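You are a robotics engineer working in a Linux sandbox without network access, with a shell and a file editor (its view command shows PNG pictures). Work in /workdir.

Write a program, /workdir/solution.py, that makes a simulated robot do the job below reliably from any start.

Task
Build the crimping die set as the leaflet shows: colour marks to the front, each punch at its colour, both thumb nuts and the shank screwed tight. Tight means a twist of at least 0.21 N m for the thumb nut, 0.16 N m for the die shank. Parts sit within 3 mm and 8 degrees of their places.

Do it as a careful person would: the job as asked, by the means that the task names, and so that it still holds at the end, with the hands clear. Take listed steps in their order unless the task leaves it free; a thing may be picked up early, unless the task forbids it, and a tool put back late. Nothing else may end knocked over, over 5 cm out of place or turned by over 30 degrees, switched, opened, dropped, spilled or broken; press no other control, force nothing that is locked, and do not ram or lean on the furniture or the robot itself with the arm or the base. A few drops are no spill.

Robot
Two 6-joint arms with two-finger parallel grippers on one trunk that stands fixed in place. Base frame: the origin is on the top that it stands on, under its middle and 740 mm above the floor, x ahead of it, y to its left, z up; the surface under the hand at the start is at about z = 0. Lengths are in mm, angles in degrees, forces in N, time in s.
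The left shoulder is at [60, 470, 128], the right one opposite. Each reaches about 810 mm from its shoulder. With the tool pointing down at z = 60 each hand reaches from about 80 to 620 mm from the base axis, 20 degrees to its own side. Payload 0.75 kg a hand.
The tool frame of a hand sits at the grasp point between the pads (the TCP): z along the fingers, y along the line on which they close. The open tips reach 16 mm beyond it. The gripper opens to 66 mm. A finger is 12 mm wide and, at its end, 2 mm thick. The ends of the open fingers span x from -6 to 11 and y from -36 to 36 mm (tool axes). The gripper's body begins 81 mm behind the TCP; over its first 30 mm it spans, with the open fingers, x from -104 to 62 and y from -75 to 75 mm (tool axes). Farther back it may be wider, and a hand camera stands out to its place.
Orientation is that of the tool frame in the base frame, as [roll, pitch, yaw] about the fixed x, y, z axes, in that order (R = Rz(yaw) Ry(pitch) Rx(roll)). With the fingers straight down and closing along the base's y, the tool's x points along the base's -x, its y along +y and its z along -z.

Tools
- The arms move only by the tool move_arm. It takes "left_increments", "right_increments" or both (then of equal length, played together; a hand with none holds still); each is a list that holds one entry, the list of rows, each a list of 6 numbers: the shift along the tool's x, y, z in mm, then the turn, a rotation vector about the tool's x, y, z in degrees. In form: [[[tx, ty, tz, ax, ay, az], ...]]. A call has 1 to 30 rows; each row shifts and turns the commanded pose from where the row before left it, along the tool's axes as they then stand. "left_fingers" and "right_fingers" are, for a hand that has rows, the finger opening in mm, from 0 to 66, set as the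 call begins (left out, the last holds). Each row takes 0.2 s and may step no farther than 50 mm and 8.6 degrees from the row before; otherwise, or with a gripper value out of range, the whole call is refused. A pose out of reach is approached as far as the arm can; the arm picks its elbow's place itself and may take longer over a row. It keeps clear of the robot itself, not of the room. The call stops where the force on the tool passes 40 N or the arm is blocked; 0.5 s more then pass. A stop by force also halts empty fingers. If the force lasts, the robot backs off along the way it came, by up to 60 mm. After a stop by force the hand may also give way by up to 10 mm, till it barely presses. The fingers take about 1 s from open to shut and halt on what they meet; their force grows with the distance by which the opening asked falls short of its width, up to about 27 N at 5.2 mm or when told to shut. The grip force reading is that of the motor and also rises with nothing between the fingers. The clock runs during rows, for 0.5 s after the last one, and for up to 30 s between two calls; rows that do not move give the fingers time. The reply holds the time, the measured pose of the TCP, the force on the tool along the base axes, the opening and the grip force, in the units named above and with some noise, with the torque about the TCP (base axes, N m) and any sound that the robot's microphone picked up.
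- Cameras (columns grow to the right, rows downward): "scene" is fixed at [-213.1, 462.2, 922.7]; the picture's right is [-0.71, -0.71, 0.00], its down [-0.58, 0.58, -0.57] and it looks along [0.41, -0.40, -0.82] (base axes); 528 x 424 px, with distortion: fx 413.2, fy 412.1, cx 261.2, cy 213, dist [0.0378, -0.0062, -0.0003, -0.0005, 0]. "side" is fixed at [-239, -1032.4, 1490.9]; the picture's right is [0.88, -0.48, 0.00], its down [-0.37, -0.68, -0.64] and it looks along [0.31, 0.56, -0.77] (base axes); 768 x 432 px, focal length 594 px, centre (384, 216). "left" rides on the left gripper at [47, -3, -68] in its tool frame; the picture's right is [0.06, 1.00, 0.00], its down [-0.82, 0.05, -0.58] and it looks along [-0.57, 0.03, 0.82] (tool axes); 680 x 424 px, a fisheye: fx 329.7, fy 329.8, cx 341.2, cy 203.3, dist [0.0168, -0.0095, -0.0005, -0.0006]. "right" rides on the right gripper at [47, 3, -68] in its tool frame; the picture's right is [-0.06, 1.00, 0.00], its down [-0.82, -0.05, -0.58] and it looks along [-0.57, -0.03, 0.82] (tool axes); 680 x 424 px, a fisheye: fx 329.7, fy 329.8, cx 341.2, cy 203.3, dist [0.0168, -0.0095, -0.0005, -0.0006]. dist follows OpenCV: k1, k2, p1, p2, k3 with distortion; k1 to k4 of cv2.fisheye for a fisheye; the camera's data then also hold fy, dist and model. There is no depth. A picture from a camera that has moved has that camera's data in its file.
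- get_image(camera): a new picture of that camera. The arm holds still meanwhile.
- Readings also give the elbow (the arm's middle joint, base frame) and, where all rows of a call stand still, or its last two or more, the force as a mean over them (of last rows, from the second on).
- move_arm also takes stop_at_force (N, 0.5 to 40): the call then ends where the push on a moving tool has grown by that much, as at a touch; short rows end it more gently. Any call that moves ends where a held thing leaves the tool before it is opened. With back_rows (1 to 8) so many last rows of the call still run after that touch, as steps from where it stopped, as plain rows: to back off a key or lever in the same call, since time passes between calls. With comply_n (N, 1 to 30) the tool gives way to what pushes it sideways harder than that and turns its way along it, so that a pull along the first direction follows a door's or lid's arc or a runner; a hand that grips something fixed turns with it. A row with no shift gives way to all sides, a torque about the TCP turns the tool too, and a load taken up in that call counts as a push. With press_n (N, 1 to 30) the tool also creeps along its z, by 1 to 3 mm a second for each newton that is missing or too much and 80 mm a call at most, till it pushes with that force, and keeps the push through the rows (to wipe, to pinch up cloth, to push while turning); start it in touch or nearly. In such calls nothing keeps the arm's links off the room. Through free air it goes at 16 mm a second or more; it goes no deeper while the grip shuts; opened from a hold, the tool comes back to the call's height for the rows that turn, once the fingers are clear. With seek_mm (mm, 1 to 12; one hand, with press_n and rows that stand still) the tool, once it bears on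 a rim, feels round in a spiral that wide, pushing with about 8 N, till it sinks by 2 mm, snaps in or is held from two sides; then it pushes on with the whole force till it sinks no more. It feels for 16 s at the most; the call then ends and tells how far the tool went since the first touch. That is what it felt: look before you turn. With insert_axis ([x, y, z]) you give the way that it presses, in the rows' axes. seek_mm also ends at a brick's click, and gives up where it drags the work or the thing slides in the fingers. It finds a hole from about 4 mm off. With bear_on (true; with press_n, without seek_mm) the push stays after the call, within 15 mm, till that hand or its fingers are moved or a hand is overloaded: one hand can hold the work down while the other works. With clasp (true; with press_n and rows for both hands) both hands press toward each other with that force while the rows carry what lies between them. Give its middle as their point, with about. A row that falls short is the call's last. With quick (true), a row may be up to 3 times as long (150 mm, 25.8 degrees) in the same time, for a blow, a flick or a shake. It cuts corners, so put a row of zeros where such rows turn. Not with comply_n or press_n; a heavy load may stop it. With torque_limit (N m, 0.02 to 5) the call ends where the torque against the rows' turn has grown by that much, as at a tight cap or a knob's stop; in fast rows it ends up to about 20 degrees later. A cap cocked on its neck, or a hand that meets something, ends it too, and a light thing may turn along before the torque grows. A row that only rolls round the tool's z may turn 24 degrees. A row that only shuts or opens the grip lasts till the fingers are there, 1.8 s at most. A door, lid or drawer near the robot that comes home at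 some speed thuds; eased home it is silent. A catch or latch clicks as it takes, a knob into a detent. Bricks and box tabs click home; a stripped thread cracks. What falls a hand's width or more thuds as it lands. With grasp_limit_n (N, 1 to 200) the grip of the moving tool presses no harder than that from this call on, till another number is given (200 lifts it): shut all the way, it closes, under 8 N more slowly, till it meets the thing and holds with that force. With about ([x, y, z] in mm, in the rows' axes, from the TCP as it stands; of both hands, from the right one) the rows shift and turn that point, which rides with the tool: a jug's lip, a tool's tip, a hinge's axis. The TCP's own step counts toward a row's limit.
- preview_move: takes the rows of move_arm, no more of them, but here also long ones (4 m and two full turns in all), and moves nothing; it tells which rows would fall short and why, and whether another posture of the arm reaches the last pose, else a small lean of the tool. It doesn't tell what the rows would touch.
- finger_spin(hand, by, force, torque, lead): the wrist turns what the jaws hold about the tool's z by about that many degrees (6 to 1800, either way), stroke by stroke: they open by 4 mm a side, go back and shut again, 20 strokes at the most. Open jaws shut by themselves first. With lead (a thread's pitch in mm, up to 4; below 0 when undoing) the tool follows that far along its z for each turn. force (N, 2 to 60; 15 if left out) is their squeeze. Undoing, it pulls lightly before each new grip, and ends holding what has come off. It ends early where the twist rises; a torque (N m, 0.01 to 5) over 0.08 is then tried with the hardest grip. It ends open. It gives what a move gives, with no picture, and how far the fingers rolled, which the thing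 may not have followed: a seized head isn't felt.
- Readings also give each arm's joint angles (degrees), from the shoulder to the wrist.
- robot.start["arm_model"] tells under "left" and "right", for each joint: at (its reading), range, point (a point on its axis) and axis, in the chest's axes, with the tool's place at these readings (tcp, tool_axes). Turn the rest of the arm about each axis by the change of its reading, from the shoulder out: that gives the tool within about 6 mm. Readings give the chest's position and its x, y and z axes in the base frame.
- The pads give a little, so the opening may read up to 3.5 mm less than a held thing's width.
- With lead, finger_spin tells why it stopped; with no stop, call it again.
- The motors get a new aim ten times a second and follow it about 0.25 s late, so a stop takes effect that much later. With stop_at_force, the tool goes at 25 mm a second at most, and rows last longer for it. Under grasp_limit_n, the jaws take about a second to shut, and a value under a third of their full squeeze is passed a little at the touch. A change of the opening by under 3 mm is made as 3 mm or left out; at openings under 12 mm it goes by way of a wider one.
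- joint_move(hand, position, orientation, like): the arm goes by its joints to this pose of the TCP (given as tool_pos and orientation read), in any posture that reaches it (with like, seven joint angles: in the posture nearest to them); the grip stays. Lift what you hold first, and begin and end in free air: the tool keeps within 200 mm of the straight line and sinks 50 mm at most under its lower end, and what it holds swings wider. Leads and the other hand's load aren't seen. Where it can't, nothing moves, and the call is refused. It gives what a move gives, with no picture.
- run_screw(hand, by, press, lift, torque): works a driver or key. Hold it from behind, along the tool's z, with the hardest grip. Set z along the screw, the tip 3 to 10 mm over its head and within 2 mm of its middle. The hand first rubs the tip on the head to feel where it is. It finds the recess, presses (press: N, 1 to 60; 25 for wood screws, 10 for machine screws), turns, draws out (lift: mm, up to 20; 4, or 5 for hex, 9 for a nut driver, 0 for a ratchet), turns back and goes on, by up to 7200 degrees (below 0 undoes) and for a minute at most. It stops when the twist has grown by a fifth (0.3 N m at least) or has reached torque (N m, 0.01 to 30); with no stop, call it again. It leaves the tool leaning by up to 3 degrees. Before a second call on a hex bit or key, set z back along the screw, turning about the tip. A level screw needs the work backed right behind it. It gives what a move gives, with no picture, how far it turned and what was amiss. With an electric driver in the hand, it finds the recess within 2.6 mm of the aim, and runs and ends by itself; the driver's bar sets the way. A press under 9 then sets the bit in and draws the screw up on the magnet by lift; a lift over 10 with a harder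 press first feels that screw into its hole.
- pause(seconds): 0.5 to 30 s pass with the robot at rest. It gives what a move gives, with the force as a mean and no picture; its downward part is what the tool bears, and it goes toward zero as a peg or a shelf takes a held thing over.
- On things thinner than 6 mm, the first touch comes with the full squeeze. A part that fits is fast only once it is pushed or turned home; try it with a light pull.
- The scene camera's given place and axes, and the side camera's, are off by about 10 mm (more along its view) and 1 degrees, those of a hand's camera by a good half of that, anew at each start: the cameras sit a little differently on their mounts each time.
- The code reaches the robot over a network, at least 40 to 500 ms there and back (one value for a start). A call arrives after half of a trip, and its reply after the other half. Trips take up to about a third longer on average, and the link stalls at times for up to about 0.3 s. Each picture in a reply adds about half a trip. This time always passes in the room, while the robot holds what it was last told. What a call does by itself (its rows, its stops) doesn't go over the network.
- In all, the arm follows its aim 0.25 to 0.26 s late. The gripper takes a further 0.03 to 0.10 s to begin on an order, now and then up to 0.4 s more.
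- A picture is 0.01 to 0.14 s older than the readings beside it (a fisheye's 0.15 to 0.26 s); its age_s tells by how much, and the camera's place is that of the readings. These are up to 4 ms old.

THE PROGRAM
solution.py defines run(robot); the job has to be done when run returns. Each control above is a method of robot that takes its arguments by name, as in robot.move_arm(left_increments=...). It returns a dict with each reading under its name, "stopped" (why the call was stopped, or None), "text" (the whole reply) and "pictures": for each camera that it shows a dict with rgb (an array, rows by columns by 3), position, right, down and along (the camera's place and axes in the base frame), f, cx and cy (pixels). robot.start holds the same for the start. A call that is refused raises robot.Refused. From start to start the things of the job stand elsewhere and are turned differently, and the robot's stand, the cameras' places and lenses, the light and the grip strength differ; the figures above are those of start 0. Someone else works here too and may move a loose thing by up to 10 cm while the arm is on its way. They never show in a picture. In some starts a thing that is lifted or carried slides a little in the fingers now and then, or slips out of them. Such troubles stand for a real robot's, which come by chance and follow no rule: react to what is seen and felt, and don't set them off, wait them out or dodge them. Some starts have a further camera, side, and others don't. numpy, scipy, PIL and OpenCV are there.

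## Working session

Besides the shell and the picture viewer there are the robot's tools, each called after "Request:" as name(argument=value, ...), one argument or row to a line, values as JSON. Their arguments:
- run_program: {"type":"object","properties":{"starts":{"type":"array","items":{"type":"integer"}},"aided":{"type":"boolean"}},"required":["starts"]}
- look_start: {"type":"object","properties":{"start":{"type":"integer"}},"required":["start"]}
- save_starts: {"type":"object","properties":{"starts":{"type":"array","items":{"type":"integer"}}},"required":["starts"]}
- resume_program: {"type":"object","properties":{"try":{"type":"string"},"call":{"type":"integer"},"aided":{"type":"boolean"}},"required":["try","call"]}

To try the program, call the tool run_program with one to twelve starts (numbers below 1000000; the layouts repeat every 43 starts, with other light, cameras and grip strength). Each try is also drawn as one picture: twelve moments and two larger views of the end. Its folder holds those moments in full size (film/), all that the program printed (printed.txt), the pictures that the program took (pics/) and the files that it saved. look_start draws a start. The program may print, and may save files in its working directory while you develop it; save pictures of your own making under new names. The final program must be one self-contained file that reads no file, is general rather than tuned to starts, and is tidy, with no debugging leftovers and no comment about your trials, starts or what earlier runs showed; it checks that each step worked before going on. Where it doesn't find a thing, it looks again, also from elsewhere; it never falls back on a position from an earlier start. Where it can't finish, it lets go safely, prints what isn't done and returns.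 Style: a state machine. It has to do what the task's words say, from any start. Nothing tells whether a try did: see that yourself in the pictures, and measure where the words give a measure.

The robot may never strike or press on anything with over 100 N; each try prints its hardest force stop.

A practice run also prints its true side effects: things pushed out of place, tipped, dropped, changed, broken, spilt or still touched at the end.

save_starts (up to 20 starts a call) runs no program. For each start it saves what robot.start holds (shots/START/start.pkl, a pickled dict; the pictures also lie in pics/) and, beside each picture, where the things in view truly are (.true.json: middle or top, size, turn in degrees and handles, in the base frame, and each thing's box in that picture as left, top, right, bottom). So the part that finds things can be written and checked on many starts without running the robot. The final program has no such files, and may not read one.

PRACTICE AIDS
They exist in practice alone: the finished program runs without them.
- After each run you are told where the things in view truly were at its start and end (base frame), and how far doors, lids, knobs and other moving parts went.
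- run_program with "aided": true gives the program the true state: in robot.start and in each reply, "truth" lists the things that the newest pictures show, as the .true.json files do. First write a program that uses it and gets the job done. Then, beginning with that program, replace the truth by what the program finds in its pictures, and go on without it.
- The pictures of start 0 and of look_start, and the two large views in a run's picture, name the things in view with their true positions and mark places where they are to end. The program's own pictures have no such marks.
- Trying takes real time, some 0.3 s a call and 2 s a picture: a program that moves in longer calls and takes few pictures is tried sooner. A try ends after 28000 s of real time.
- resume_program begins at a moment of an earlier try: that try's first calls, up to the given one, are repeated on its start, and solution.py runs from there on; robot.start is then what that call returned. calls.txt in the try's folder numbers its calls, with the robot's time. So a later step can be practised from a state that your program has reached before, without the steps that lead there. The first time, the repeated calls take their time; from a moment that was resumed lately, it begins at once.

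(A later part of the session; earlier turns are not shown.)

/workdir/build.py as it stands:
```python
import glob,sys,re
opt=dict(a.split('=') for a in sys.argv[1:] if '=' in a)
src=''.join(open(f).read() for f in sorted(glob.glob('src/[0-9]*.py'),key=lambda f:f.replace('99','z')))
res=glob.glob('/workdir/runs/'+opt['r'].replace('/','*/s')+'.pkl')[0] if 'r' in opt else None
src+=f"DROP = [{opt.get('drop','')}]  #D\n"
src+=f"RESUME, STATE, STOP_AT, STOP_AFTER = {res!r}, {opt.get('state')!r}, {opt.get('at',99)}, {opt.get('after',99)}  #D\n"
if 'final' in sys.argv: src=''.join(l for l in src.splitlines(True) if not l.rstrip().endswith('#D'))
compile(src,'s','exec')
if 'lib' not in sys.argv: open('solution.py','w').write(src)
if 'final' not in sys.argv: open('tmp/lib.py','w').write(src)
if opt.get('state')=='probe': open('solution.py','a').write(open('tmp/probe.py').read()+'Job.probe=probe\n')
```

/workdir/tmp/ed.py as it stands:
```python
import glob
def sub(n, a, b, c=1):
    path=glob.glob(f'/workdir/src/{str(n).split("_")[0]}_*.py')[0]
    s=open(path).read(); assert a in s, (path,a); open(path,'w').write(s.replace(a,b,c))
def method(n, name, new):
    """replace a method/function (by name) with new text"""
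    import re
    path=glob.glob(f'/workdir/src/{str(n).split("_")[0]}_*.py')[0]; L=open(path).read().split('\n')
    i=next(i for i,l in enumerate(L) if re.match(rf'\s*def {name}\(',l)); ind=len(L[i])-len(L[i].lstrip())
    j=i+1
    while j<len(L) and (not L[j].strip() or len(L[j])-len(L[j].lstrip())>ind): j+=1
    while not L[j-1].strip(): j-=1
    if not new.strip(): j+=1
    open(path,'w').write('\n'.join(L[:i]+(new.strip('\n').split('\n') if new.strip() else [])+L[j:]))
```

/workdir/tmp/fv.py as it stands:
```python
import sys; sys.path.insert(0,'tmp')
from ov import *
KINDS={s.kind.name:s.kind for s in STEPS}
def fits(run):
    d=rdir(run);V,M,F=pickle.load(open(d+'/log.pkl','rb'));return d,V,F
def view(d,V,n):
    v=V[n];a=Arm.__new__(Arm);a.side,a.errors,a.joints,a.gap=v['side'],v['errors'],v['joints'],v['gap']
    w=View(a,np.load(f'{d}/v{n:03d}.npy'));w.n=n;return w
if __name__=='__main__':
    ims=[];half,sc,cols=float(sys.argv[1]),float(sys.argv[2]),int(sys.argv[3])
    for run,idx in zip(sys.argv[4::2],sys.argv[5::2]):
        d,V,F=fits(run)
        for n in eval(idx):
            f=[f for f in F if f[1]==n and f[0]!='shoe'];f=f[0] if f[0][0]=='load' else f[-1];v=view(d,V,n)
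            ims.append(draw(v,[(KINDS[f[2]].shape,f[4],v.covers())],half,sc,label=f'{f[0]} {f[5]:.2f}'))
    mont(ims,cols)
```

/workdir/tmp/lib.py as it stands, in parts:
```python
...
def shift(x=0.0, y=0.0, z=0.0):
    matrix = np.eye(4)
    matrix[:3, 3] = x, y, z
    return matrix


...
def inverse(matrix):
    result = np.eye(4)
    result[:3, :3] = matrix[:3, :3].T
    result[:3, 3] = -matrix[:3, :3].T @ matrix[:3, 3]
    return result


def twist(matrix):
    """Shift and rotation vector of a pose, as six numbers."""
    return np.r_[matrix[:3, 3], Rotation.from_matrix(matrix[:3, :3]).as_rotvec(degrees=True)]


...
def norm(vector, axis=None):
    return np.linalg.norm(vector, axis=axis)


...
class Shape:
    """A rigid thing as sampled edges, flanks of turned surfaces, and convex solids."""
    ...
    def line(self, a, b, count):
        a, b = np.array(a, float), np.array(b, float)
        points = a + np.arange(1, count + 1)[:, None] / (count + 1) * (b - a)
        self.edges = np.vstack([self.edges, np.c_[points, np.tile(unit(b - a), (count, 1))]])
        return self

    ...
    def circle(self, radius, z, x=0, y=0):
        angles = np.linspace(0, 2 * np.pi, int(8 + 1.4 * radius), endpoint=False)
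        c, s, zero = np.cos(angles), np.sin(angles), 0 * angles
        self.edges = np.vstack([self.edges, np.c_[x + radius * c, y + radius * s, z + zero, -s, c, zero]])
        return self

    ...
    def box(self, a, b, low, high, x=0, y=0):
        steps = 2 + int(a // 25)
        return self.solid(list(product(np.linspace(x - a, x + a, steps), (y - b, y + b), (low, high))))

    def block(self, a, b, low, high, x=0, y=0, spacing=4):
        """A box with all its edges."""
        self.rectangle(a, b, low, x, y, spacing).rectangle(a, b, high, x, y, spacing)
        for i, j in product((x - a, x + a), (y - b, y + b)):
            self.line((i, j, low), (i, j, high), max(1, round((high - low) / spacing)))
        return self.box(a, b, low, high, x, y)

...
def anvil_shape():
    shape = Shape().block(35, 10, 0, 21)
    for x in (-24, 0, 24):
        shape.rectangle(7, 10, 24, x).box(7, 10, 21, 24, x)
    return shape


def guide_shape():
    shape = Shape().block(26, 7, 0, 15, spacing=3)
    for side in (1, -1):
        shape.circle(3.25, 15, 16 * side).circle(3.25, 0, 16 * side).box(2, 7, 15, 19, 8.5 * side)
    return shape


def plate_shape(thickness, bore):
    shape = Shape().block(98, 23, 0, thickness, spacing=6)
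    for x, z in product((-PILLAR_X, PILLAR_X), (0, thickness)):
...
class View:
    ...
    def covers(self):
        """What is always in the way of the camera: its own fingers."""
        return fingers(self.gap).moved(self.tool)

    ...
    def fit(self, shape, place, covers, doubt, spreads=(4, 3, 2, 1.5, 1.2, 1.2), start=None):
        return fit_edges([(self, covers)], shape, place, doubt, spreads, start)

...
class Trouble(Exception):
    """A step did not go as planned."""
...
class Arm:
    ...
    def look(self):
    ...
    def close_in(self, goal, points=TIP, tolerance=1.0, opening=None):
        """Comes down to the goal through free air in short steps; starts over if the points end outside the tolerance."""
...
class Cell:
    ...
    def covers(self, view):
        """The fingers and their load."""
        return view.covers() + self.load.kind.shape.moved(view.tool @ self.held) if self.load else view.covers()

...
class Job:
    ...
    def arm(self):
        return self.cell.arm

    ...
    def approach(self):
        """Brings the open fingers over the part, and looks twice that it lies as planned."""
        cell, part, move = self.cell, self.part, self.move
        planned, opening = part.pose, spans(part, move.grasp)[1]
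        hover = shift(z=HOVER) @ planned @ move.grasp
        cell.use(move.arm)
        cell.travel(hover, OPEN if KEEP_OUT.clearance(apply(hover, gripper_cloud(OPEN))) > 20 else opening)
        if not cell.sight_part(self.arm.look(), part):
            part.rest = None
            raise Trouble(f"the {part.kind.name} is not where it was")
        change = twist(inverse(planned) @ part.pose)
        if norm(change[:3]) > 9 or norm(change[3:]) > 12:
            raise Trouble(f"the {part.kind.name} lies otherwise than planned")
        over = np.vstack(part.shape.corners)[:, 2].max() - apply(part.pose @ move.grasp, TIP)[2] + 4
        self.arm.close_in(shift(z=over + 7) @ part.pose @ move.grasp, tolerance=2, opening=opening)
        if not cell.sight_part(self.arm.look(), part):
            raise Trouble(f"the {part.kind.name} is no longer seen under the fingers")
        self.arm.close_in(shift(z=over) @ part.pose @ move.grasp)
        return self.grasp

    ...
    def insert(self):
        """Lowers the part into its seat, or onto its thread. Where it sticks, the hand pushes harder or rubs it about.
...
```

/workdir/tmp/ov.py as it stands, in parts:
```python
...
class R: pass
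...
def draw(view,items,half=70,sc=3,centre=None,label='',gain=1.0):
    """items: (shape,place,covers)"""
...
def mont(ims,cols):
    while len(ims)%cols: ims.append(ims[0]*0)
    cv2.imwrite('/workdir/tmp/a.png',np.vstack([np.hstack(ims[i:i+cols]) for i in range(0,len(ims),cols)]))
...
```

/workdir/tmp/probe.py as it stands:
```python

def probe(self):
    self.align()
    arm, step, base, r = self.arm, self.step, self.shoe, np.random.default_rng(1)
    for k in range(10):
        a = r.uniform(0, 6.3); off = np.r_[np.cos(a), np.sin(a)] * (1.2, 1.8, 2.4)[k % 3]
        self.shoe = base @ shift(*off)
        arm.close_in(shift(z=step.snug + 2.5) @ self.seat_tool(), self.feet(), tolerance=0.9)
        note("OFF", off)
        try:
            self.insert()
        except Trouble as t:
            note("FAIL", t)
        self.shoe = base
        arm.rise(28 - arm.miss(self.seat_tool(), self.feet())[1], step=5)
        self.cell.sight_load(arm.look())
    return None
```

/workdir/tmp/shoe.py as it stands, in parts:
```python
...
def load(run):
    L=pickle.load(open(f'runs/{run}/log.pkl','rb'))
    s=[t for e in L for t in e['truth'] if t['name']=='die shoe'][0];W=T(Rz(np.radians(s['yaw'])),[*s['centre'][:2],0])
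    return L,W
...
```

View /workdir/tmp/a.png

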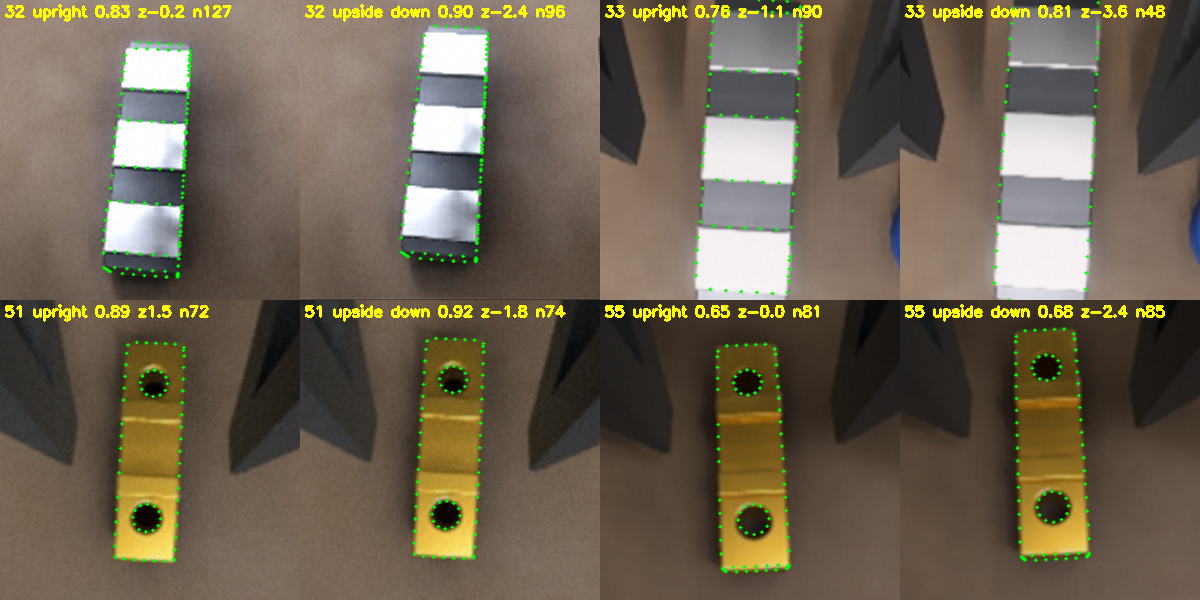

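```bash
cd /workdir; grep -l "strip guide on its side" runs/*/notes.txt; grep -h "identify \(strip guide\|anvil\)" runs/*/notes.txt | cut -c1-170; cat > tmp/t70.py <<'E'
import sys; sys.path.insert(0,'tmp')
from fv import *
ims=[]
rib=Shape()
for x in (-10.5,-6.5,6.5,10.5): rib.line((x,-7,19),(x,7,19),5)
for dd in sorted(glob.glob('/workdir/runs/05[45]*/log.pkl'))[:8]:
    run=dd.split('/')[-2];d,V,F=fits(run)
    f=[f for f in F if f[0]=='part' and f[2]=='strip guide'][1];v=view(d,V,f[1])
    ims.append(draw(v,[(rib+Shape().box(.1,.1,10,10.1),f[4],Shape())],60,2.5))
mont(ims,4)
E
python tmp/t70.py
```

```text
runs/018_start2/notes.txt
runs/035_start1/notes.txt
identify anvil [41, 42] {'upright': np.float64(0.82), 'on its side': np.float64(0.56), 'on end': np.float64(0.14), 'upside down': np.float64(0.63)}
identify strip guide [56, 57] [('on its side', 0.6), ('on its side', 0.59), ('upright', 0.39), ('upside down', 0.34), ('upright', 0.33), ('on its side', 0.21), ('upside d
identify strip guide [72, 73] [('on its side', 0.7), ('on its side', 0.69), ('on its side', 0.45), ('upright', 0.37), ('upright', 0.37), ('upside down', 0.33), ('on end',
identify strip guide [] []
identify anvil [38, 39] [('upright', 0.8), ('upright', 0.78), ('upside down', 0.61), ('on its side', 0.6), ('on its side', 0.6), ('upside down', 0.51), ('upside down', 0.
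identify anvil [41, 42] [('upright', 0.68), ('upright', 0.65), ('upside down', 0.46), ('on its side', 0.34), ('upside down', 0.28), ('upright', 0.22), ('upright', 0.21)]
identify anvil [34, 35] [('upright', 0.72), ('upright', 0.71), ('upside down', 0.5), ('upside down', 0.49), ('on its side', 0.41), ('on its side', 0.39), ('upright', 0.23
identify strip guide [47, 48] [('upright', 0.78), ('upright', 0.78), ('upside down', 0.73), ('upside down', 0.49), ('on its side', 0.42), ('on its side', 0.25), ('upright
identify strip guide [54, 55] [('upright', 0.68), ('upside down', 0.64), ('on its side', 0.46), ('on its side', 0.34), ('upside down', 0.26), ('upright', 0.24), ('on its 
identify anvil [36, 37] [('upright', 0.72), ('upright', 0.72), ('upright', 0.55), ('on its side', 0.47), ('upside down', 0.39), ('on its side', 0.36), ('on its side', 0.3
identify strip guide [48, 49] [('upright', 0.77), ('upright', 0.77), ('upside down', 0.73), ('upside down', 0.67), ('on its side', 0.51), ('on its side', 0.51), ('upside 
identify strip guide [54, 55] [('upright', 0.62), ('upside down', 0.56), ('on its side', 0.42), ('upside down', 0.26), ('on its side', 0.16), ('upright', 0.14), ('upright
```

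View /workdir/tmp/a.png

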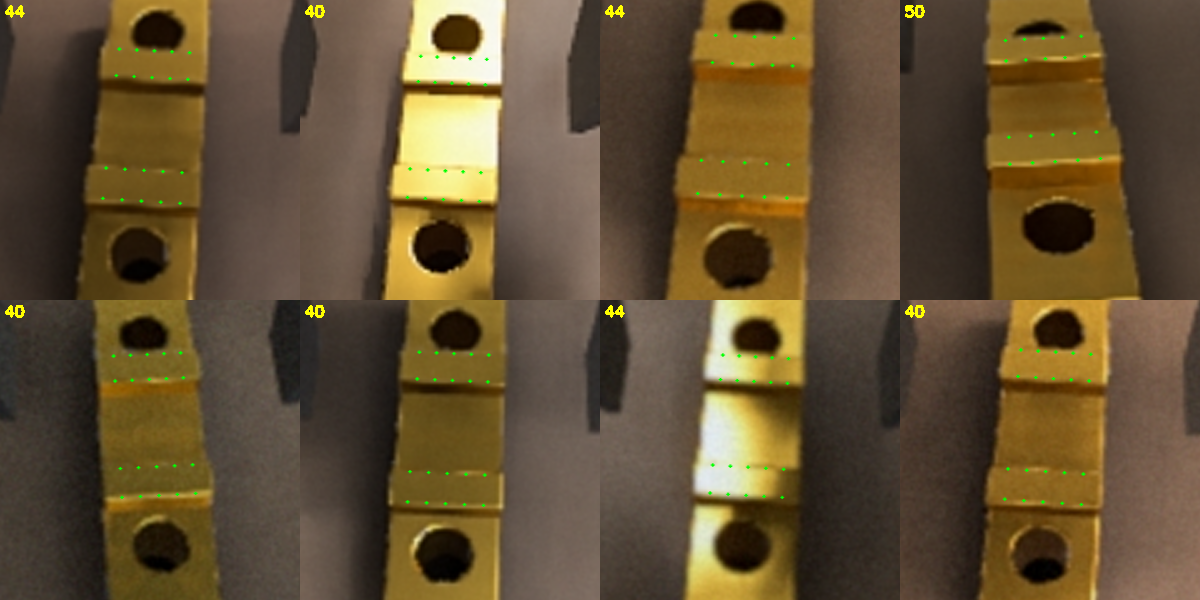

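```bash
cd /workdir; cat > tmp/t71.py <<'E'
import sys,collections; sys.path.insert(0,'tmp')
from fv import *
def guide2():
    s=guide_shape()
    for x,y in product((-8.5,8.5),(-7,7)):
        s.line((x-2,y,19),(x+2,y,19),2).line((x-2,y,15),(x-2,y,19.5),2).line((x+2,y,15),(x+2,y,19.5),2)
    return s
def anvil2():
    s=anvil_shape()
    for x,y in product((-17,-7,7,17),(-10,10)): s.line((x,y,21),(x,y,24),1)
    return s
N={'strip guide':guide2(),'anvil':anvil2()};R=collections.defaultdict(list)
for dd in sorted(glob.glob('/workdir/runs/05[45]*/log.pkl')):
    run=dd.split('/')[-2];d,V,F=fits(run)
    for f in F:
        if f[0] in('part','load','seated') and f[2] in N and f[5]>0.3:
            v=view(d,V,f[1]);a,b=[v.fit(s,f[4],v.covers(),(3,3,3,1.5,1.5,1.5),(3,2,1.5,1.2,1.2)) for s in (KINDS[f[2]].shape,N[f[2]])]
            R[f[2],f[0]].append((a.support,b.support,a.count,b.count,norm(twist(inverse(a.pose)@b.pose)[:3])))
for k,v in R.items(): print(k,len(v),np.mean(v,0).round(2),np.min(v,0).round(2)[:2],np.max(v,0).round(2)[4])
E
python tmp/t71.py
```

```text
('anvil', 'part') 35 [  0.9   0.8 105.6 112.9   0.1] [0.8 0.7] 0.27
('anvil', 'load') 58 [  0.7   0.7  98.5 105.3   0. ] [0.5 0.5] 0.2
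('anvil', 'seated') 12 [  0.8   0.8 111.2 119.2   0. ] [0.6 0.6] 0.12
('strip guide', 'part') 64 [  0.8   0.9  89.9 113.1   0.2] [0.7 0.7] 1.05
('strip guide', 'load') 110 [  0.7   0.7  79.7 102.2   0.1] [0.6 0.6] 0.74
('strip guide', 'seated') 24 [  0.9   0.9  95.8 118.7   0.1] [0.7 0.8] 0.42
```

```bash
cd /workdir/tmp; cat > e.py <<'E'
from ed import *
method(2,'guide_shape','''
def guide_shape():
    shape = Shape().block(26, 7, 0, 15, spacing=3)
    for side in (1, -1):
        shape.circle(3.25, 15, 16 * side).circle(3.25, 0, 16 * side).box(2, 7, 15, 19, 8.5 * side)
    for x, y in product((-8.5, 8.5), (-7, 7)):      # the ribs' outlines
        shape.line((x - 2, y, 19), (x + 2, y, 19), 2).line((x - 2, y, 15), (x - 2, y, 19.5), 2).line((x + 2, y, 15), (x + 2, y, 19.5), 2)
    return shape
''')
sub(9,'''        if not cell.sight_part(self.arm.look(), part):
            part.rest = None
            raise Trouble(f"the {part.kind.name} is not where it was")
        change = twist(inverse(planned) @ part.pose)
        if norm(change[:3]) > 9 or norm(change[3:]) > 12:
            raise Trouble(f"the {part.kind.name} lies otherwise than planned")
''','''        self.sight_part(planned)
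''')
sub(9,'''        if not cell.sight_part(self.arm.look(), part):
            raise Trouble(f"the {part.kind.name} is no longer seen under the fingers")
        self.arm.close_in(shift(z=over) @ part.pose @ move.grasp)
        return self.grasp
''','''        self.sight_part(part.pose)
        self.arm.close_in(shift(z=over) @ part.pose @ move.grasp)
        return self.grasp

    def sight_part(self, expected):
        part = self.part
        if not self.cell.sight_part(self.arm.look(), part):
            part.rest = None
            raise Trouble(f"the {part.kind.name} is not where it was")
        change = twist(inverse(expected) @ part.pose)
        if norm(change[:3]) > 9 or norm(change[3:]) > 12:
            raise Trouble(f"the {part.kind.name} lies otherwise than planned")
''')
E
python e.py; cd ..; python build.py after=30 r=055_start48/917 at=16
```

```text
(no output)
```

Request:
resume_program(
  try="055_start48",
  call=917,
  aided=true,
)

```text
start 48: the program ran to its end; ended at 1545 s after 251 calls; force stops 0; side effects: none; picture: runs/056_start48/film.png
truly, at the start (base frame, mm): die shoe middle [172.0, -34.0, 63.0], turned 100.0 degrees; anvil middle [378.0, 384.0, 12.0], turned -86.0 degrees; strip guide middle [360.0, 263.0, 10.0], turned 146.0 degrees; stop post middle [254.0, 135.0, 20.0], turned -85.0 degrees; die spring middle [287.0, 309.0, 25.0], turned -126.0 degrees; guide bush middle [280.0, 67.0, 14.0], turned -140.0 degrees; strip guide middle [275.0, 457.0, 10.0], turned -86.0 degrees; stop post middle [177.0, 193.0, 20.0], turned 155.0 degrees; die spring middle [466.0, 360.0, 25.0], turned 112.0 degrees; guide bush middle [213.0, 347.0, 14.0], turned -90.0 degrees; punch plate middle [451.0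, -18.0, 6.0], turned 93.0 degrees; wire punch middle [83.0, -302.0, 26.0], turned -104.0 degrees; sleeve punch middle [104.0, -221.0, 26.0], turned -104.0 degrees; trim punch middle [93.0, -261.0, 26.0], turned -104.0 degrees; top plate middle [456.0, -277.0, 11.0], turned 67.0 degrees; thumb nut middle [304.0, -219.0, 8.0], turned -125.0 degrees
truly, at the end (base frame, mm): die shoe middle [172.0, -34.0, 63.0], turned 100.0 degrees; anvil middle [172.0, -34.0, 34.0], turned -80.0 degrees; strip guide middle [209.0, -28.0, 32.0], turned 101.0 degrees; stop post middle [180.0, -82.0, 42.0], turned -104.0 degrees; die spring middle [159.0, 41.0, 47.0], turned -169.0 degrees; guide bush middle [159.0, 41.0, 86.0], turned -170.0 degrees; strip guide middle [134.0, -41.0, 32.0], turned -80.0 degrees; stop post middle [164.0, 13.0, 42.0], turned -75.0 degrees; die spring middle [185.0, -110.0, 47.0], turned 72.0 degrees; guide bush middle [185.0, -109.0, 86.0], turned 100.0 degrees; punch plate middle [172.0, -33.0, 83.0], turned 99.0 degrees; wire punch middle [176.0, -56.0, 77.0], turned -109.0 degrees; sleeve punch middle [172.0, -33.0, 77.0], turned -91.0 degrees; trim punch middle [168.0, -9.0, 77.0], turned -96.0 degrees; top plate middle [172.0, -34.0, 110.0], turned 100.0 degrees; thumb nut middle [185.0, -109.0, 117.0], turned -151.0 degrees
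Not done: shank
```

```bash
cd /workdir; grep "^plan\|identify\|TROUBLE\|found\|  left\|tighten \|  part\|  load\|gap" runs/056_start48/notes.txt | cut -c1-170 | head -40
```

```text
found thumb nut upright 0.76 [ 307.7 -261.6   -0.1] -0.00
identify thumb nut [1, 2] [('upside down', 0.53), ('upright', 0.32), ('lying', 0.2), ('lying', 0.18), ('lying', 0.17), ('lying', 0.16), ('lying', 0.16)]
plan thumb nut upside down [ 304.8 -265.2] right 50.48 lying [ 242.  -182.9   16. ] [  30.5   15.9  131.    67.6   56.9 -137.2]
  part 3 thumb nut upside down 0.89 0.52 88 [ 4.3  1.9  0.6  0.3 -0.9  0.1]
  part 4 thumb nut upside down 0.88 0.70 87 [-0.1 -0.1 -0.6  0.  -0.1  0. ]
  gap [3.4 6.5 4.5 1.  2.  2.6] 30.40 32.00 25.10 [ 0.5  0.2  0.9 -0.4  0.2  0.4]
  load 5 1.04 0.73 1.04 0.73 77 [ 0.7 -0.   0.7 -0.   0.6 -0. ]
  load 6 0.86 0.72 0.86 0.72 76 [0.1 0.  0.4 0.  1.  0. ]
plan thumb nut lying [ 238. -176.] right 23.91 lying [ 274. -154.   16.] [ 60.3  13.2 113.8 -13.6  45.7  72.4]
  part 7 thumb nut lying 0.83 0.53 92 [-0.  -2.7  0.4 -0.  -0.1  0.2]
  part 8 thumb nut lying 0.88 0.56 91 [ 0.   0.  -0.1  0.  -0.4  0.1]
  gap [3.1 6.8 4.3 1.  1.6 2.6] 29.60 31.96 25.10 [-0.2  0.4 -0.2 -0.1 -0.1  0.4]
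  load 9 0.77 0.48 0.77 0.48 79 [ 0.1 -0.   0.3 -0.  -0.4 -0.1]
  load 10 0.79 0.47 0.79 0.47 79 [ 0.1  0.   1.1 -0.   0.6 -0. ]
plan thumb nut lying [ 282. -154.] right 10.59 upright [ 260. -176.    0.] [41.5 31.5 95.3 24.6 82.1 35.2]
  part 11 thumb nut lying 0.46 0.64 11 [ 1.1 -0.7 -0.4 -0.2 -0.3  0.1]
  part 12 thumb nut lying 0.27 0.73 49 [-1.2  0.9 -0.9 -0.   0.2 -0.5]
  gap [3.5 6.9 4.4 1.2 1.2 2.9] 29.60 31.94 25.30 [ 0.8 -0.   1.4  0.1 -0.5 -0.2]
  load 13 0.87 0.63 0.87 0.63 46 [-0.   0.1 -1.6 -0.3  0.9 -0.2]
  load 14 1.37 0.83 1.37 0.83 46 [-2.6 -0.   2.8  0.2 -0.8  0.2]
plan thumb nut upright [ 260. -176.] right 0.03 None [ 183.1 -110.   109. ] [ 71.2   6.9 100.3   0.5  70.7   4.4]
  part 15 thumb nut upright 0.88 0.80 49 [-1.2 -1.8 -0.7  0.1  0.1 -0. ]
  part 16 thumb nut upright 0.86 0.80 50 [-0.5  0.3  0.2  0.  -0.  -0. ]
  gap [3.5 7.1 3.5 1.2 1.3 2.9] 29.60 31.80 25.30 [ 2.1  0.5  1.2 -0.4  0.2 -0.5]
  load 17 1.51 0.81 1.51 0.81 48 [-0.3 -0.1 -0.8  0.3  0.1  0. ]
  load 18 1.42 0.77 1.42 0.77 48 [-0.  -0.   0.  -0.  -0.2  0. ]
  load 19 1.45 0.81 1.45 0.81 48 [-0.1  0.   0.1 -0.1 -0.1 -0. ]
  load 20 1.35 0.69 1.35 0.69 48 [ 0.1  0.1 -0.1  0.3  0.2 -0. ]
  left 0.93 8.40
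== tighten t=1523 calls=1149
  tighten 0.09 [0.  0.1 1.7 1.7 2.6 3.1 3.9] 30.00 29.60 [ 1.9 -1.8 -2.4]
```

```bash
cd /workdir; python build.py after=60 at=9 drop=100,101,102,103,104,105,106,107,108; cp -r src tmp/src_057
```

```text
(no output)
```

Request:
run_program(
  starts=[49,50,51,52,53],
  aided=true,
)

```text
start 49: the program ran to its end; ended at 1617 s after 1111 calls; force stops 0; side effects: none; picture: runs/057_start49/film.png
truly, at the start (base frame, mm): die shoe middle [273.0, -161.0, 63.0], turned -102.0 degrees; anvil middle [94.0, -78.0, 12.0], turned -95.0 degrees; strip guide middle [394.0, 156.0, 10.0], turned -136.0 degrees; stop post middle [85.0, 28.0, 20.0], turned 33.0 degrees; die spring middle [293.0, 65.0, 25.0], turned 93.0 degrees; guide bush middle [506.0, 282.0, 14.0], turned 90.0 degrees; strip guide middle [333.0, -3.0, 10.0], turned 21.0 degrees; stop post middle [226.0, 30.0, 20.0], turned -35.0 degrees; die spring middle [265.0, 252.0, 25.0], turned -69.0 degrees; guide bush middle [406.0, 240.0, 14.0], turned 95.0 degrees; punch plate middle [515.0, 69.0, 6.0], turned -92.0 degrees; wire punch middle [284.0, -413.0, 26.0], turned -66.0 degrees; sleeve punch middle [249.0, -336.0, 26.0], turned -66.0 degrees; trim punch middle [267.0, -375.0, 26.0], turned -66.0 degrees; top plate middle [475.0, -174.0, 11.0], turned 76.0 degrees; thumb nut middle [394.0, -269.0, 8.0], turned -64.0 degrees
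truly, at the end (base frame, mm): die shoe middle [273.0, -161.0, 63.0], turned -102.0 degrees; anvil middle [273.0, -160.0, 34.0], turned 78.0 degrees; strip guide middle [236.0, -153.0, 32.0], turned -102.0 degrees; stop post middle [263.0, -207.0, 42.0], turned 77.0 degrees; die spring middle [258.0, -235.0, 47.0], turned 109.0 degrees; guide bush middle [257.0, -235.0, 86.0], turned 152.0 degrees; strip guide middle [311.0, -168.0, 32.0], turned -102.0 degrees; stop post middle [284.0, -113.0, 42.0], turned 64.0 degrees; die spring middle [290.0, -86.0, 47.0], turned -118.0 degrees; guide bush middle [289.0, -86.0, 86.0], turned -119.0 degrees; punch plate middle [515.0, 69.0, 6.0], turned -92.0 degrees; wire punch middle [284.0, -413.0, 26.0], turned -66.0 degrees; sleeve punch middle [249.0, -336.0, 26.0], turned -66.0 degrees; trim punch middle [267.0, -375.0, 26.0], turned -66.0 degrees; top plate middle [475.0, -174.0, 11.0], turned 76.0 degrees; thumb nut middle [394.0, -269.0, 8.0], turned -64.0 degrees
lift: DROP anvil
lift: DROP strip guide
lift: DROP strip guide
lift: DROP stop post
lift: DROP stop post
lift: DROP spring
lift: DROP spring
lift: DROP guide bush
lift: DROP guide bush
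Not done: punch plate, red punch, yellow punch, green punch, top plate, thumb nut, thumb nut, shank

start 50: the program ran to its end; ended at 1944 s after 1338 calls; force stops 0; side effects: none; picture: runs/057_start50/film.png
truly, at the start (base frame, mm): die shoe middle [251.0, -97.0, 63.0], turned -93.0 degrees; anvil middle [90.0, -137.0, 12.0], turned -114.0 degrees; strip guide middle [389.0, 375.0, 10.0], turned -17.0 degrees; stop post middle [158.0, 302.0, 20.0], turned 32.0 degrees; die spring middle [131.0, 92.0, 25.0], turned -160.0 degrees; guide bush middle [126.0, -44.0, 14.0], turned 24.0 degrees; strip guide middle [364.0, 206.0, 10.0], turned -153.0 degrees; stop post middle [365.0, 275.0, 20.0], turned 95.0 degrees; die spring middle [237.0, 205.0, 25.0], turned -10.0 degrees; guide bush middle [167.0, 177.0, 14.0], turned 52.0 degrees; punch plate middle [436.0, 22.0, 6.0], turned 98.0 degrees; wire punch middle [155.0, -357.0, 26.0], turned -115.0 degrees; sleeve punch middle [190.0, -281.0, 26.0], turned -115.0 degrees; trim punch middle [173.0, -319.0, 26.0], turned -115.0 degrees; top plate middle [381.0, -255.0, 11.0], turned -95.0 degrees; thumb nut middle [312.0, -258.0, 8.0], turned -108.0 degrees
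truly, at the end (base frame, mm): die shoe middle [251.0, -97.0, 63.0], turned -93.0 degrees; anvil middle [251.0, -97.0, 34.0], turned -93.0 degrees; strip guide middle [213.0, -95.0, 32.0], turned 87.0 degrees; stop post middle [253.0, -49.0, 42.0], turned 177.0 degrees; die spring middle [247.0, -173.0, 47.0], turned 73.0 degrees; guide bush middle [255.0, -22.0, 86.0], turned -154.0 degrees; strip guide middle [289.0, -100.0, 32.0], turned 87.0 degrees; stop post middle [248.0, -145.0, 42.0], turned 177.0 degrees; die spring middle [254.0, -21.0, 47.0], turned -56.0 degrees; guide bush middle [247.0, -173.0, 86.0], turned 57.0 degrees; punch plate middle [436.0, 22.0, 6.0], turned 98.0 degrees; wire punch middle [155.0, -357.0, 26.0], turned -115.0 degrees; sleeve punch middle [190.0, -281.0, 26.0], turned -115.0 degrees; trim punch middle [173.0, -319.0, 26.0], turned -115.0 degrees; top plate middle [381.0, -255.0, 11.0], turned -95.0 degrees; thumb nut middle [312.0, -258.0, 8.0], turned -108.0 degrees
lift: DROP anvil
lift: DROP strip guide
lift: DROP strip guide
lift: DROP stop post
lift: DROP stop post
lift: DROP spring
lift: DROP spring
lift: DROP guide bush
lift: DROP guide bush
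Not done: punch plate, red punch, yellow punch, green punch, top plate, thumb nut, thumb nut, shank

start 51: the program ran to its end; ended at 1941 s after 1341 calls; force stops 0; side effects: none; picture: runs/057_start51/film.png
truly, at the start (base frame, mm): die shoe middle [226.0, -19.0, 63.0], turned 110.0 degrees; anvil middle [285.0, 245.0, 12.0], turned -138.0 degrees; strip guide middle [353.0, 416.0, 10.0], turned 0.0 degrees; stop post middle [461.0, 404.0, 20.0], turned 124.0 degrees; die spring middle [281.0, 349.0, 25.0], turned 159.0 degrees; guide bush middle [270.0, 154.0, 14.0], turned -63.0 degrees; strip guide middle [97.0, 154.0, 10.0], turned -53.0 degrees; stop post middle [137.0, 296.0, 20.0], turned -7.0 degrees; die spring middle [393.0, 337.0, 25.0], turned 110.0 degrees; guide bush middle [271.0, 427.0, 14.0], turned 1.0 degrees; punch plate middle [446.0, 129.0, 6.0], turned -119.0 degrees; wire punch middle [282.0, -286.0, 26.0], turned -61.0 degrees; sleeve punch middle [241.0, -213.0, 26.0], turned -61.0 degrees; trim punch middle [262.0, -249.0, 26.0], turned -61.0 degrees; top plate middle [424.0, -89.0, 11.0], turned 64.0 degrees; thumb nut middle [375.0, -236.0, 8.0], turned -100.0 degrees
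truly, at the end (base frame, mm): die shoe middle [226.0, -19.0, 63.0], turned 110.0 degrees; anvil middle [226.0, -19.0, 34.0], turned -69.0 degrees; strip guide middle [191.0, -33.0, 32.0], turned -69.0 degrees; stop post middle [243.0, -64.0, 42.0], turned -102.0 degrees; die spring middle [199.0, 51.0, 47.0], turned 111.0 degrees; guide bush middle [252.0, -91.0, 86.0], turned -11.0 degrees; strip guide middle [261.0, -6.0, 32.0], turned -70.0 degrees; stop post middle [209.0, 26.0, 42.0], turned 111.0 degrees; die spring middle [253.0, -90.0, 47.0], turned 8.0 degrees; guide bush middle [200.0, 52.0, 86.0], turned 111.0 degrees; punch plate middle [446.0, 129.0, 6.0], turned -119.0 degrees; wire punch middle [282.0, -286.0, 26.0], turned -61.0 degrees; sleeve punch middle [241.0, -213.0, 26.0], turned -61.0 degrees; trim punch middle [262.0, -249.0, 26.0], turned -61.0 degrees; top plate middle [424.0, -89.0, 11.0], turned 64.0 degrees; thumb nut middle [375.0, -236.0, 8.0], turned -100.0 degrees
lift: DROP anvil
grasp: the fingers did not close on the anvil
lift: the left arm was stopped
lift: the left arm was stopped on its way
lift: the left arm was stopped
lift: DROP strip guide
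lift: DROP stop post
approach: the stop post is not where it was
lift: DROP stop post
lift: DROP spring
lift: DROP spring
lift: DROP guide bush
lift: DROP guide bush
Not done: punch plate, red punch, yellow punch, green punch, top plate, thumb nut, thumb nut, shank

start 52: the program ran to its end; ended at 2470 s after 1427 calls; force stops 0; side effects: none; picture: runs/057_start52/film.png
truly, at the start (base frame, mm): die shoe middle [307.0, 43.0, 63.0], turned -96.0 degrees; anvil middle [262.0, 226.0, 12.0], turned -8.0 degrees; strip guide middle [429.0, 9.0, 10.0], turned -105.0 degrees; stop post middle [331.0, 270.0, 20.0], turned 6.0 degrees; die spring middle [142.0, 215.0, 25.0], turned 68.0 degrees; guide bush middle [543.0, 449.0, 14.0], turned 60.0 degrees; strip guide middle [184.0, -80.0, 10.0], turned -41.0 degrees; stop post middle [176.0, 359.0, 20.0], turned 138.0 degrees; die spring middle [455.0, 314.0, 25.0], turned 158.0 degrees; guide bush middle [285.0, 308.0, 14.0], turned -175.0 degrees; punch plate middle [441.0, 158.0, 6.0], turned 82.0 degrees; wire punch middle [191.0, -319.0, 26.0], turned -82.0 degrees; sleeve punch middle [179.0, -236.0, 26.0], turned -82.0 degrees; trim punch middle [185.0, -277.0, 26.0], turned -82.0 degrees; top plate middle [482.0, -168.0, 11.0], turned 106.0 degrees; thumb nut middle [268.0, -195.0, 8.0], turned -121.0 degrees
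truly, at the end (base frame, mm): die shoe middle [307.0, 43.0, 63.0], turned -96.0 degrees; anvil middle [307.0, 43.0, 34.0], turned 84.0 degrees; strip guide middle [270.0, 47.0, 32.0], turned -96.0 degrees; stop post middle [312.0, 91.0, 42.0], turned 140.0 degrees; die spring middle [315.0, 118.0, 47.0], turned -6.0 degrees; guide bush middle [299.0, -32.0, 86.0], turned 158.0 degrees; strip guide middle [345.0, 40.0, 32.0], turned -96.0 degrees; stop post middle [302.0, -5.0, 42.0], turned -95.0 degrees; die spring middle [299.0, -32.0, 47.0], turned -19.0 degrees; guide bush middle [315.0, 118.0, 86.0], turned -51.0 degrees; punch plate middle [441.0, 158.0, 6.0], turned 82.0 degrees; wire punch middle [191.0, -319.0, 26.0], turned -82.0 degrees; sleeve punch middle [179.0, -236.0, 26.0], turned -82.0 degrees; trim punch middle [185.0, -277.0, 26.0], turned -82.0 degrees; top plate middle [482.0, -168.0, 11.0], turned 106.0 degrees; thumb nut middle [268.0, -195.0, 8.0], turned -121.0 degrees
approach: the anvil is not where it was
lift: DROP anvil
lift: DROP strip guide
lift: DROP strip guide
approach: the strip guide lies otherwise than planned
approach: the strip guide lies otherwise than planned
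lift: DROP stop post
lift: DROP stop post
lift: DROP spring
approach: the spring is not where it was
lift: DROP spring
lift: DROP guide bush
lift: DROP guide bush
Not done: punch plate, red punch, yellow punch, green punch, top plate, thumb nut, thumb nut, shank

start 53: the program ran to its end; ended at 2114 s after 1443 calls; force stops 0; side effects: none; picture: runs/057_start53/film.png
truly, at the start (base frame, mm): die shoe middle [224.0, -112.0, 63.0], turned 8.0 degrees; anvil middle [290.0, 99.0, 12.0], turned -119.0 degrees; strip guide middle [495.0, 238.0, 10.0], turned -105.0 degrees; stop post middle [397.0, 299.0, 20.0], turned 49.0 degrees; die spring middle [341.0, 263.0, 25.0], turned -137.0 degrees; guide bush middle [159.0, 110.0, 14.0], turned 63.0 degrees; strip guide middle [178.0, 44.0, 10.0], turned 115.0 degrees; stop post middle [139.0, 250.0, 20.0], turned -34.0 degrees; die spring middle [479.0, 309.0, 25.0], turned 45.0 degrees; guide bush middle [223.0, 378.0, 14.0], turned -91.0 degrees; punch plate middle [433.0, 46.0, 6.0], turned 110.0 degrees; wire punch middle [200.0, -379.0, 26.0], turned -113.0 degrees; sleeve punch middle [233.0, -302.0, 26.0], turned -113.0 degrees; trim punch middle [217.0, -341.0, 26.0], turned -113.0 degrees; top plate middle [470.0, -195.0, 11.0], turned -89.0 degrees; thumb nut middle [397.0, -155.0, 8.0], turned -103.0 degrees
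truly, at the end (base frame, mm): die shoe middle [225.0, -111.0, 63.0], turned 8.0 degrees; anvil middle [225.0, -111.0, 34.0], turned 8.0 degrees; strip guide middle [219.0, -74.0, 32.0], turned 9.0 degrees; stop post middle [177.0, -118.0, 42.0], turned 143.0 degrees; die spring middle [149.0, -122.0, 47.0], turned 174.0 degrees; guide bush middle [300.0, -100.0, 86.0], turned 178.0 degrees; strip guide middle [230.0, -149.0, 32.0], turned -172.0 degrees; stop post middle [272.0, -104.0, 42.0], turned -139.0 degrees; die spring middle [300.0, -99.0, 47.0], turned -65.0 degrees; guide bush middle [150.0, -122.0, 86.0], turned -78.0 degrees; punch plate middle [433.0, 46.0, 6.0], turned 110.0 degrees; sleeve punch middle [233.0, -302.0, 26.0], turned -113.0 degrees; trim punch middle [217.0, -341.0, 26.0], turned -113.0 degrees; top plate middle [470.0, -195.0, 11.0], turned -89.0 degrees; thumb nut middle [397.0, -155.0, 8.0], turned -103.0 degrees; thumb nut middle [337.0, -351.0, 8.0], turned -74.0 degrees
lift: DROP anvil
lift: DROP strip guide
lift: DROP strip guide
lift: DROP stop post
lift: DROP stop post
lift: DROP spring
lift: DROP spring
lift: DROP guide bush
lift: DROP guide bush
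verify: the guide bush is not seen in its seat
lift: the guide bush is not seen between the fingers
set_down: the left arm was stopped on its way
Not done: punch plate, red punch, yellow punch, green punch, top plate, thumb nut, thumb nut, shank
```

```bash
cd /workdir; cat > tmp/tilt.py <<'E'
import sys,glob,pickle
for d in sorted(glob.glob(f'/workdir/runs/{sys.argv[1]}*/log.pkl')):
    V=pickle.load(open(d,'rb'))[0];last={}
    for v in V[-14:]:
        for x in v['truth'] or []:
            if x['centre'][2]>29: last[x['name'],round(x['centre'][0]/15),round(x['centre'][1]/15),round(x['centre'][2])]=x.get('tilt')
    print(d.split('/')[-2],sorted({(k[0],k[3],t) for k,t in last.items() if t and t>3}))
E
python tmp/tilt.py 057; cat runs/057*/notes.txt | grep "^identify" | sed "s/\[[0-9, ]*\] //" | python -c "
import sys,collections
R=collections.defaultdict(list)
for l in sys.stdin:
    k=l[9:l.index('[')];o=eval(l[l.index('['):])
    if o:
        n=next((x for x in o if x[0]!=o[0][0]),('',0));R[k,o[0][0]].append(f'{o[0][1]}/{n[0][:7]}{n[1]}')
for k,v in sorted(R.items()):print(k,*v)
"
for s in 51 52 53; do echo "--- $s"; grep -B4 "^TROUBLE" runs/057_start$s/notes.txt | grep -v "^== " | awk 'BEGIN{RS="--\n"} !/DROP [a-z ]*\n$/ {printf "%s",$0}' | cut -c1-175; done
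```

```text
057_start49 [('guide bush', 56, 102), ('stop post', 42, 180)]
057_start50 [('guide bush', 57, 102), ('guide bush', 60, 101), ('guide bush', 68, 101)]
057_start51 [('guide bush', 54, 102), ('guide bush', 59, 102), ('guide bush', 63, 100), ('stop post', 42, 180)]
057_start52 [('die spring', 47, 180), ('guide bush', 56, 102), ('guide bush', 59, 102), ('guide bush', 72, 101), ('stop post', 42, 180)]
057_start53 [('die spring', 47, 180), ('guide bush', 53, 102), ('guide bush', 56, 101), ('guide bush', 72, 101)]
('anvil ', 'on its side') 0.67/upright0.47 0.57/upside 0.38
('anvil ', 'upright') 0.76/upside 0.54 0.69/upside 0.46 0.69/on its 0.5 0.69/on its 0.53
('anvil ', 'upside down') 0.61/upright0.49
('guide bush ', 'lying') 0.58/upside 0.22 0.53/0 0.6/upside 0.21 0.66/upright0.18 0.64/upright0.2 0.64/0 0.58/upright0.19 0.66/upside 0.18 0.52/upright0.16 0.63/0
('guide bush ', 'upright') 0.57/lying0.26
('spring ', 'lying') 0.42/askew0.41 0.36/upright0.15 0.49/askew0.4 0.4/askew0.38 0.52/upright0.12 0.48/askew0.42 0.51/upright0.19
('spring ', 'upright') 0.53/lying0.23 0.55/lying0.27 0.58/lying0.27 0.64/lying0.2 0.54/lying0.19
('stop post ', 'lying') 0.52/upright0.09 0.53/upright0.13 0.69/0 0.69/upright0.09 0.62/upright0.11 0.66/upright0.09 0.75/0 0.64/upright0.09 0.74/upright0.21 0.76/upright0.19
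('stop post ', 'upright') 0.78/lying0.25
('strip guide ', 'on end') 0.65/on its 0.27 0.76/on its 0.29 0.69/on its 0.27
('strip guide ', 'on its side') 0.46/askew0.38 0.64/upside 0.45 0.7/upright0.46 0.68/upside 0.42 0.63/upside 0.37 0.5/upside 0.38
('strip guide ', 'upright') 0.76/upside 0.72 0.7/upside 0.59 0.74/upside 0.66 0.66/upside 0.58 0.7/upside 0.62
('strip guide ', 'upside down') 0.74/upright0.62 0.8/upright0.67
--- 51
   close g0.7/4.0 g0.4/2.1 g0.5/-0.5
   lower g1.0/13.5:2 g1.4/7.6:2 g0.2/4.4:2 g0.9/1.3:2 g1.0/-0.6:3
  gap [2.8 5.1 4.  0.9 0.9 3. ] 23.50 20.00 33.30 [-0.5 -1.5  1.6  0.3  0.1 -0.3]
TROUBLE the fingers did not close on the anvil
   lower g0.4/12.5:2 g0.1/6.4:2 g0.5/2.7:2 g0.2/0.5:2
  gap [2.6 7.3 3.8 1.1 0.5 2.4] 13.10 14.00 33.30 [ 0.4 -0.7  0.4  0.3  0.3 -0.3]
STOPPED left move_arm stopped in row 4 (left hand): the held thing left the tool; the commanded pose is now the measured one []
TROUBLE the left arm was stopped
  gap [2.8 7.1 3.6 1.1 0.4 2.4] 13.10 14.00 33.60 [ 0.2  0.4  1.8 -0.   0.3  0.2]
  load 73 1.28 0.67 1.28 0.67 100 [-0.3  0.   0.9 -0.  -1.8 -0.2]
STOPPED left move_arm stopped in row 11 (left hand): the held thing left the tool; the commanded pose is now the measured one []
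TROUBLE the left arm was stopped on its way
   lower g0.8/11.7:2 g0.3/5.8:2 g0.2/2.7:3 g0.3/0.5:2
  gap [2.6 6.1 4.4 1.1 1.3 2.4] 13.10 14.00 32.90 [ 0.1  1.1  0.4 -0.1  0.1 -1.1]
STOPPED left move_arm stopped in row 4 (left hand): the held thing left the tool; the commanded pose is now the measured one []
TROUBLE the left arm was stopped
plan stop post lying [123.7 291.3] left 16.75 upright [150. 110.  40.] [-50.8  20.3 118.  -56.9  66.9 132.7]
  part 135 stop post lying 0.44 0.22 55 [ 9.1  2.  -0.  -0.   0.  -9.1]
TROUBLE the stop post is not where it was
--- 52
plan anvil upright [257.1 229.2] left 4.01 None [303.  46.  22.] [-59.8  32.1  77.1  -1.7  70.1  36.2]
  part 32 anvil upright 0.32 0.09 126 [-11.3   8.3   0.3  -0.    0.1  -1.5]
TROUBLE the anvil is not where it was
plan strip guide on end [ 260. -110.] right 15.66 upright [ 260. -132.    0.] [45.2 36.4 85.8 23.1 85.6 39.9]
  part 73 strip guide on end 0.70 0.80 35 [ -3.3  -0.2   0.1   0.3  -0.1 176.6]
TROUBLE the strip guide lies otherwise than planned
plan strip guide on end [215.2  87.6] left 15.86 upright [216. 110.   0.] [-79.5  38.4  81.4  21.8  90.4  34.7]
  part 88 strip guide on end 0.63 0.93 42 [  -3.3   -1.9    0.5   -0.5   -1.  -174.8]
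TROUBLE the strip guide lies otherwise than planned
  part 176 spring lying 0.78 0.27 45 [ 0.1  0.2  0.1 -0.  -0.2 -1.2]
   close n1.0/3.3 g1.5/-0.4
  part 177 spring lying 0.80 0.21 70 [-0.4 -0.   0.3 -0.  -0.   1.6]
TROUBLE the spring is not where it was
--- 53
  shoe 204 0.69 359 [ 0.2  0.2 -0.9  0.1 -0.1 -0.3]
  seated 204 guide bush 0.61 87 [-0.6 -0.5  4.1  3.3 -0.1]
  shoe 205 0.64 503 [-0.2 -0.1 -0.4 -0.3 -0.1  0.1]
  seated 205 guide bush 0.79 82 [-0.  -0.1  2.7 -0.3  0.9]
TROUBLE the guide bush is not seen in its seat
   lower g0.9/15.4:1 n1.3/9.3:2 g0.8/4.0:2 g0.3/0.8:2
  gap [2.7 5.3 3.9 1.2 1.3 2.3] 21.30 22.32 33.10 [ 0.5  0.1 -0.2  0.1  0.3 -0.5]
  load 215 0.21 0.12 0.21 0.12 81 [-0.4  0.1 -0.4 -0.2 -0.7  0.5]
TROUBLE the guide bush is not seen between the fingers
STOPPED left move_arm stopped in row 7 (left hand): the held thing left the tool; the commanded pose is now the measured one []
TROUBLE the left arm was stopped on its way
```

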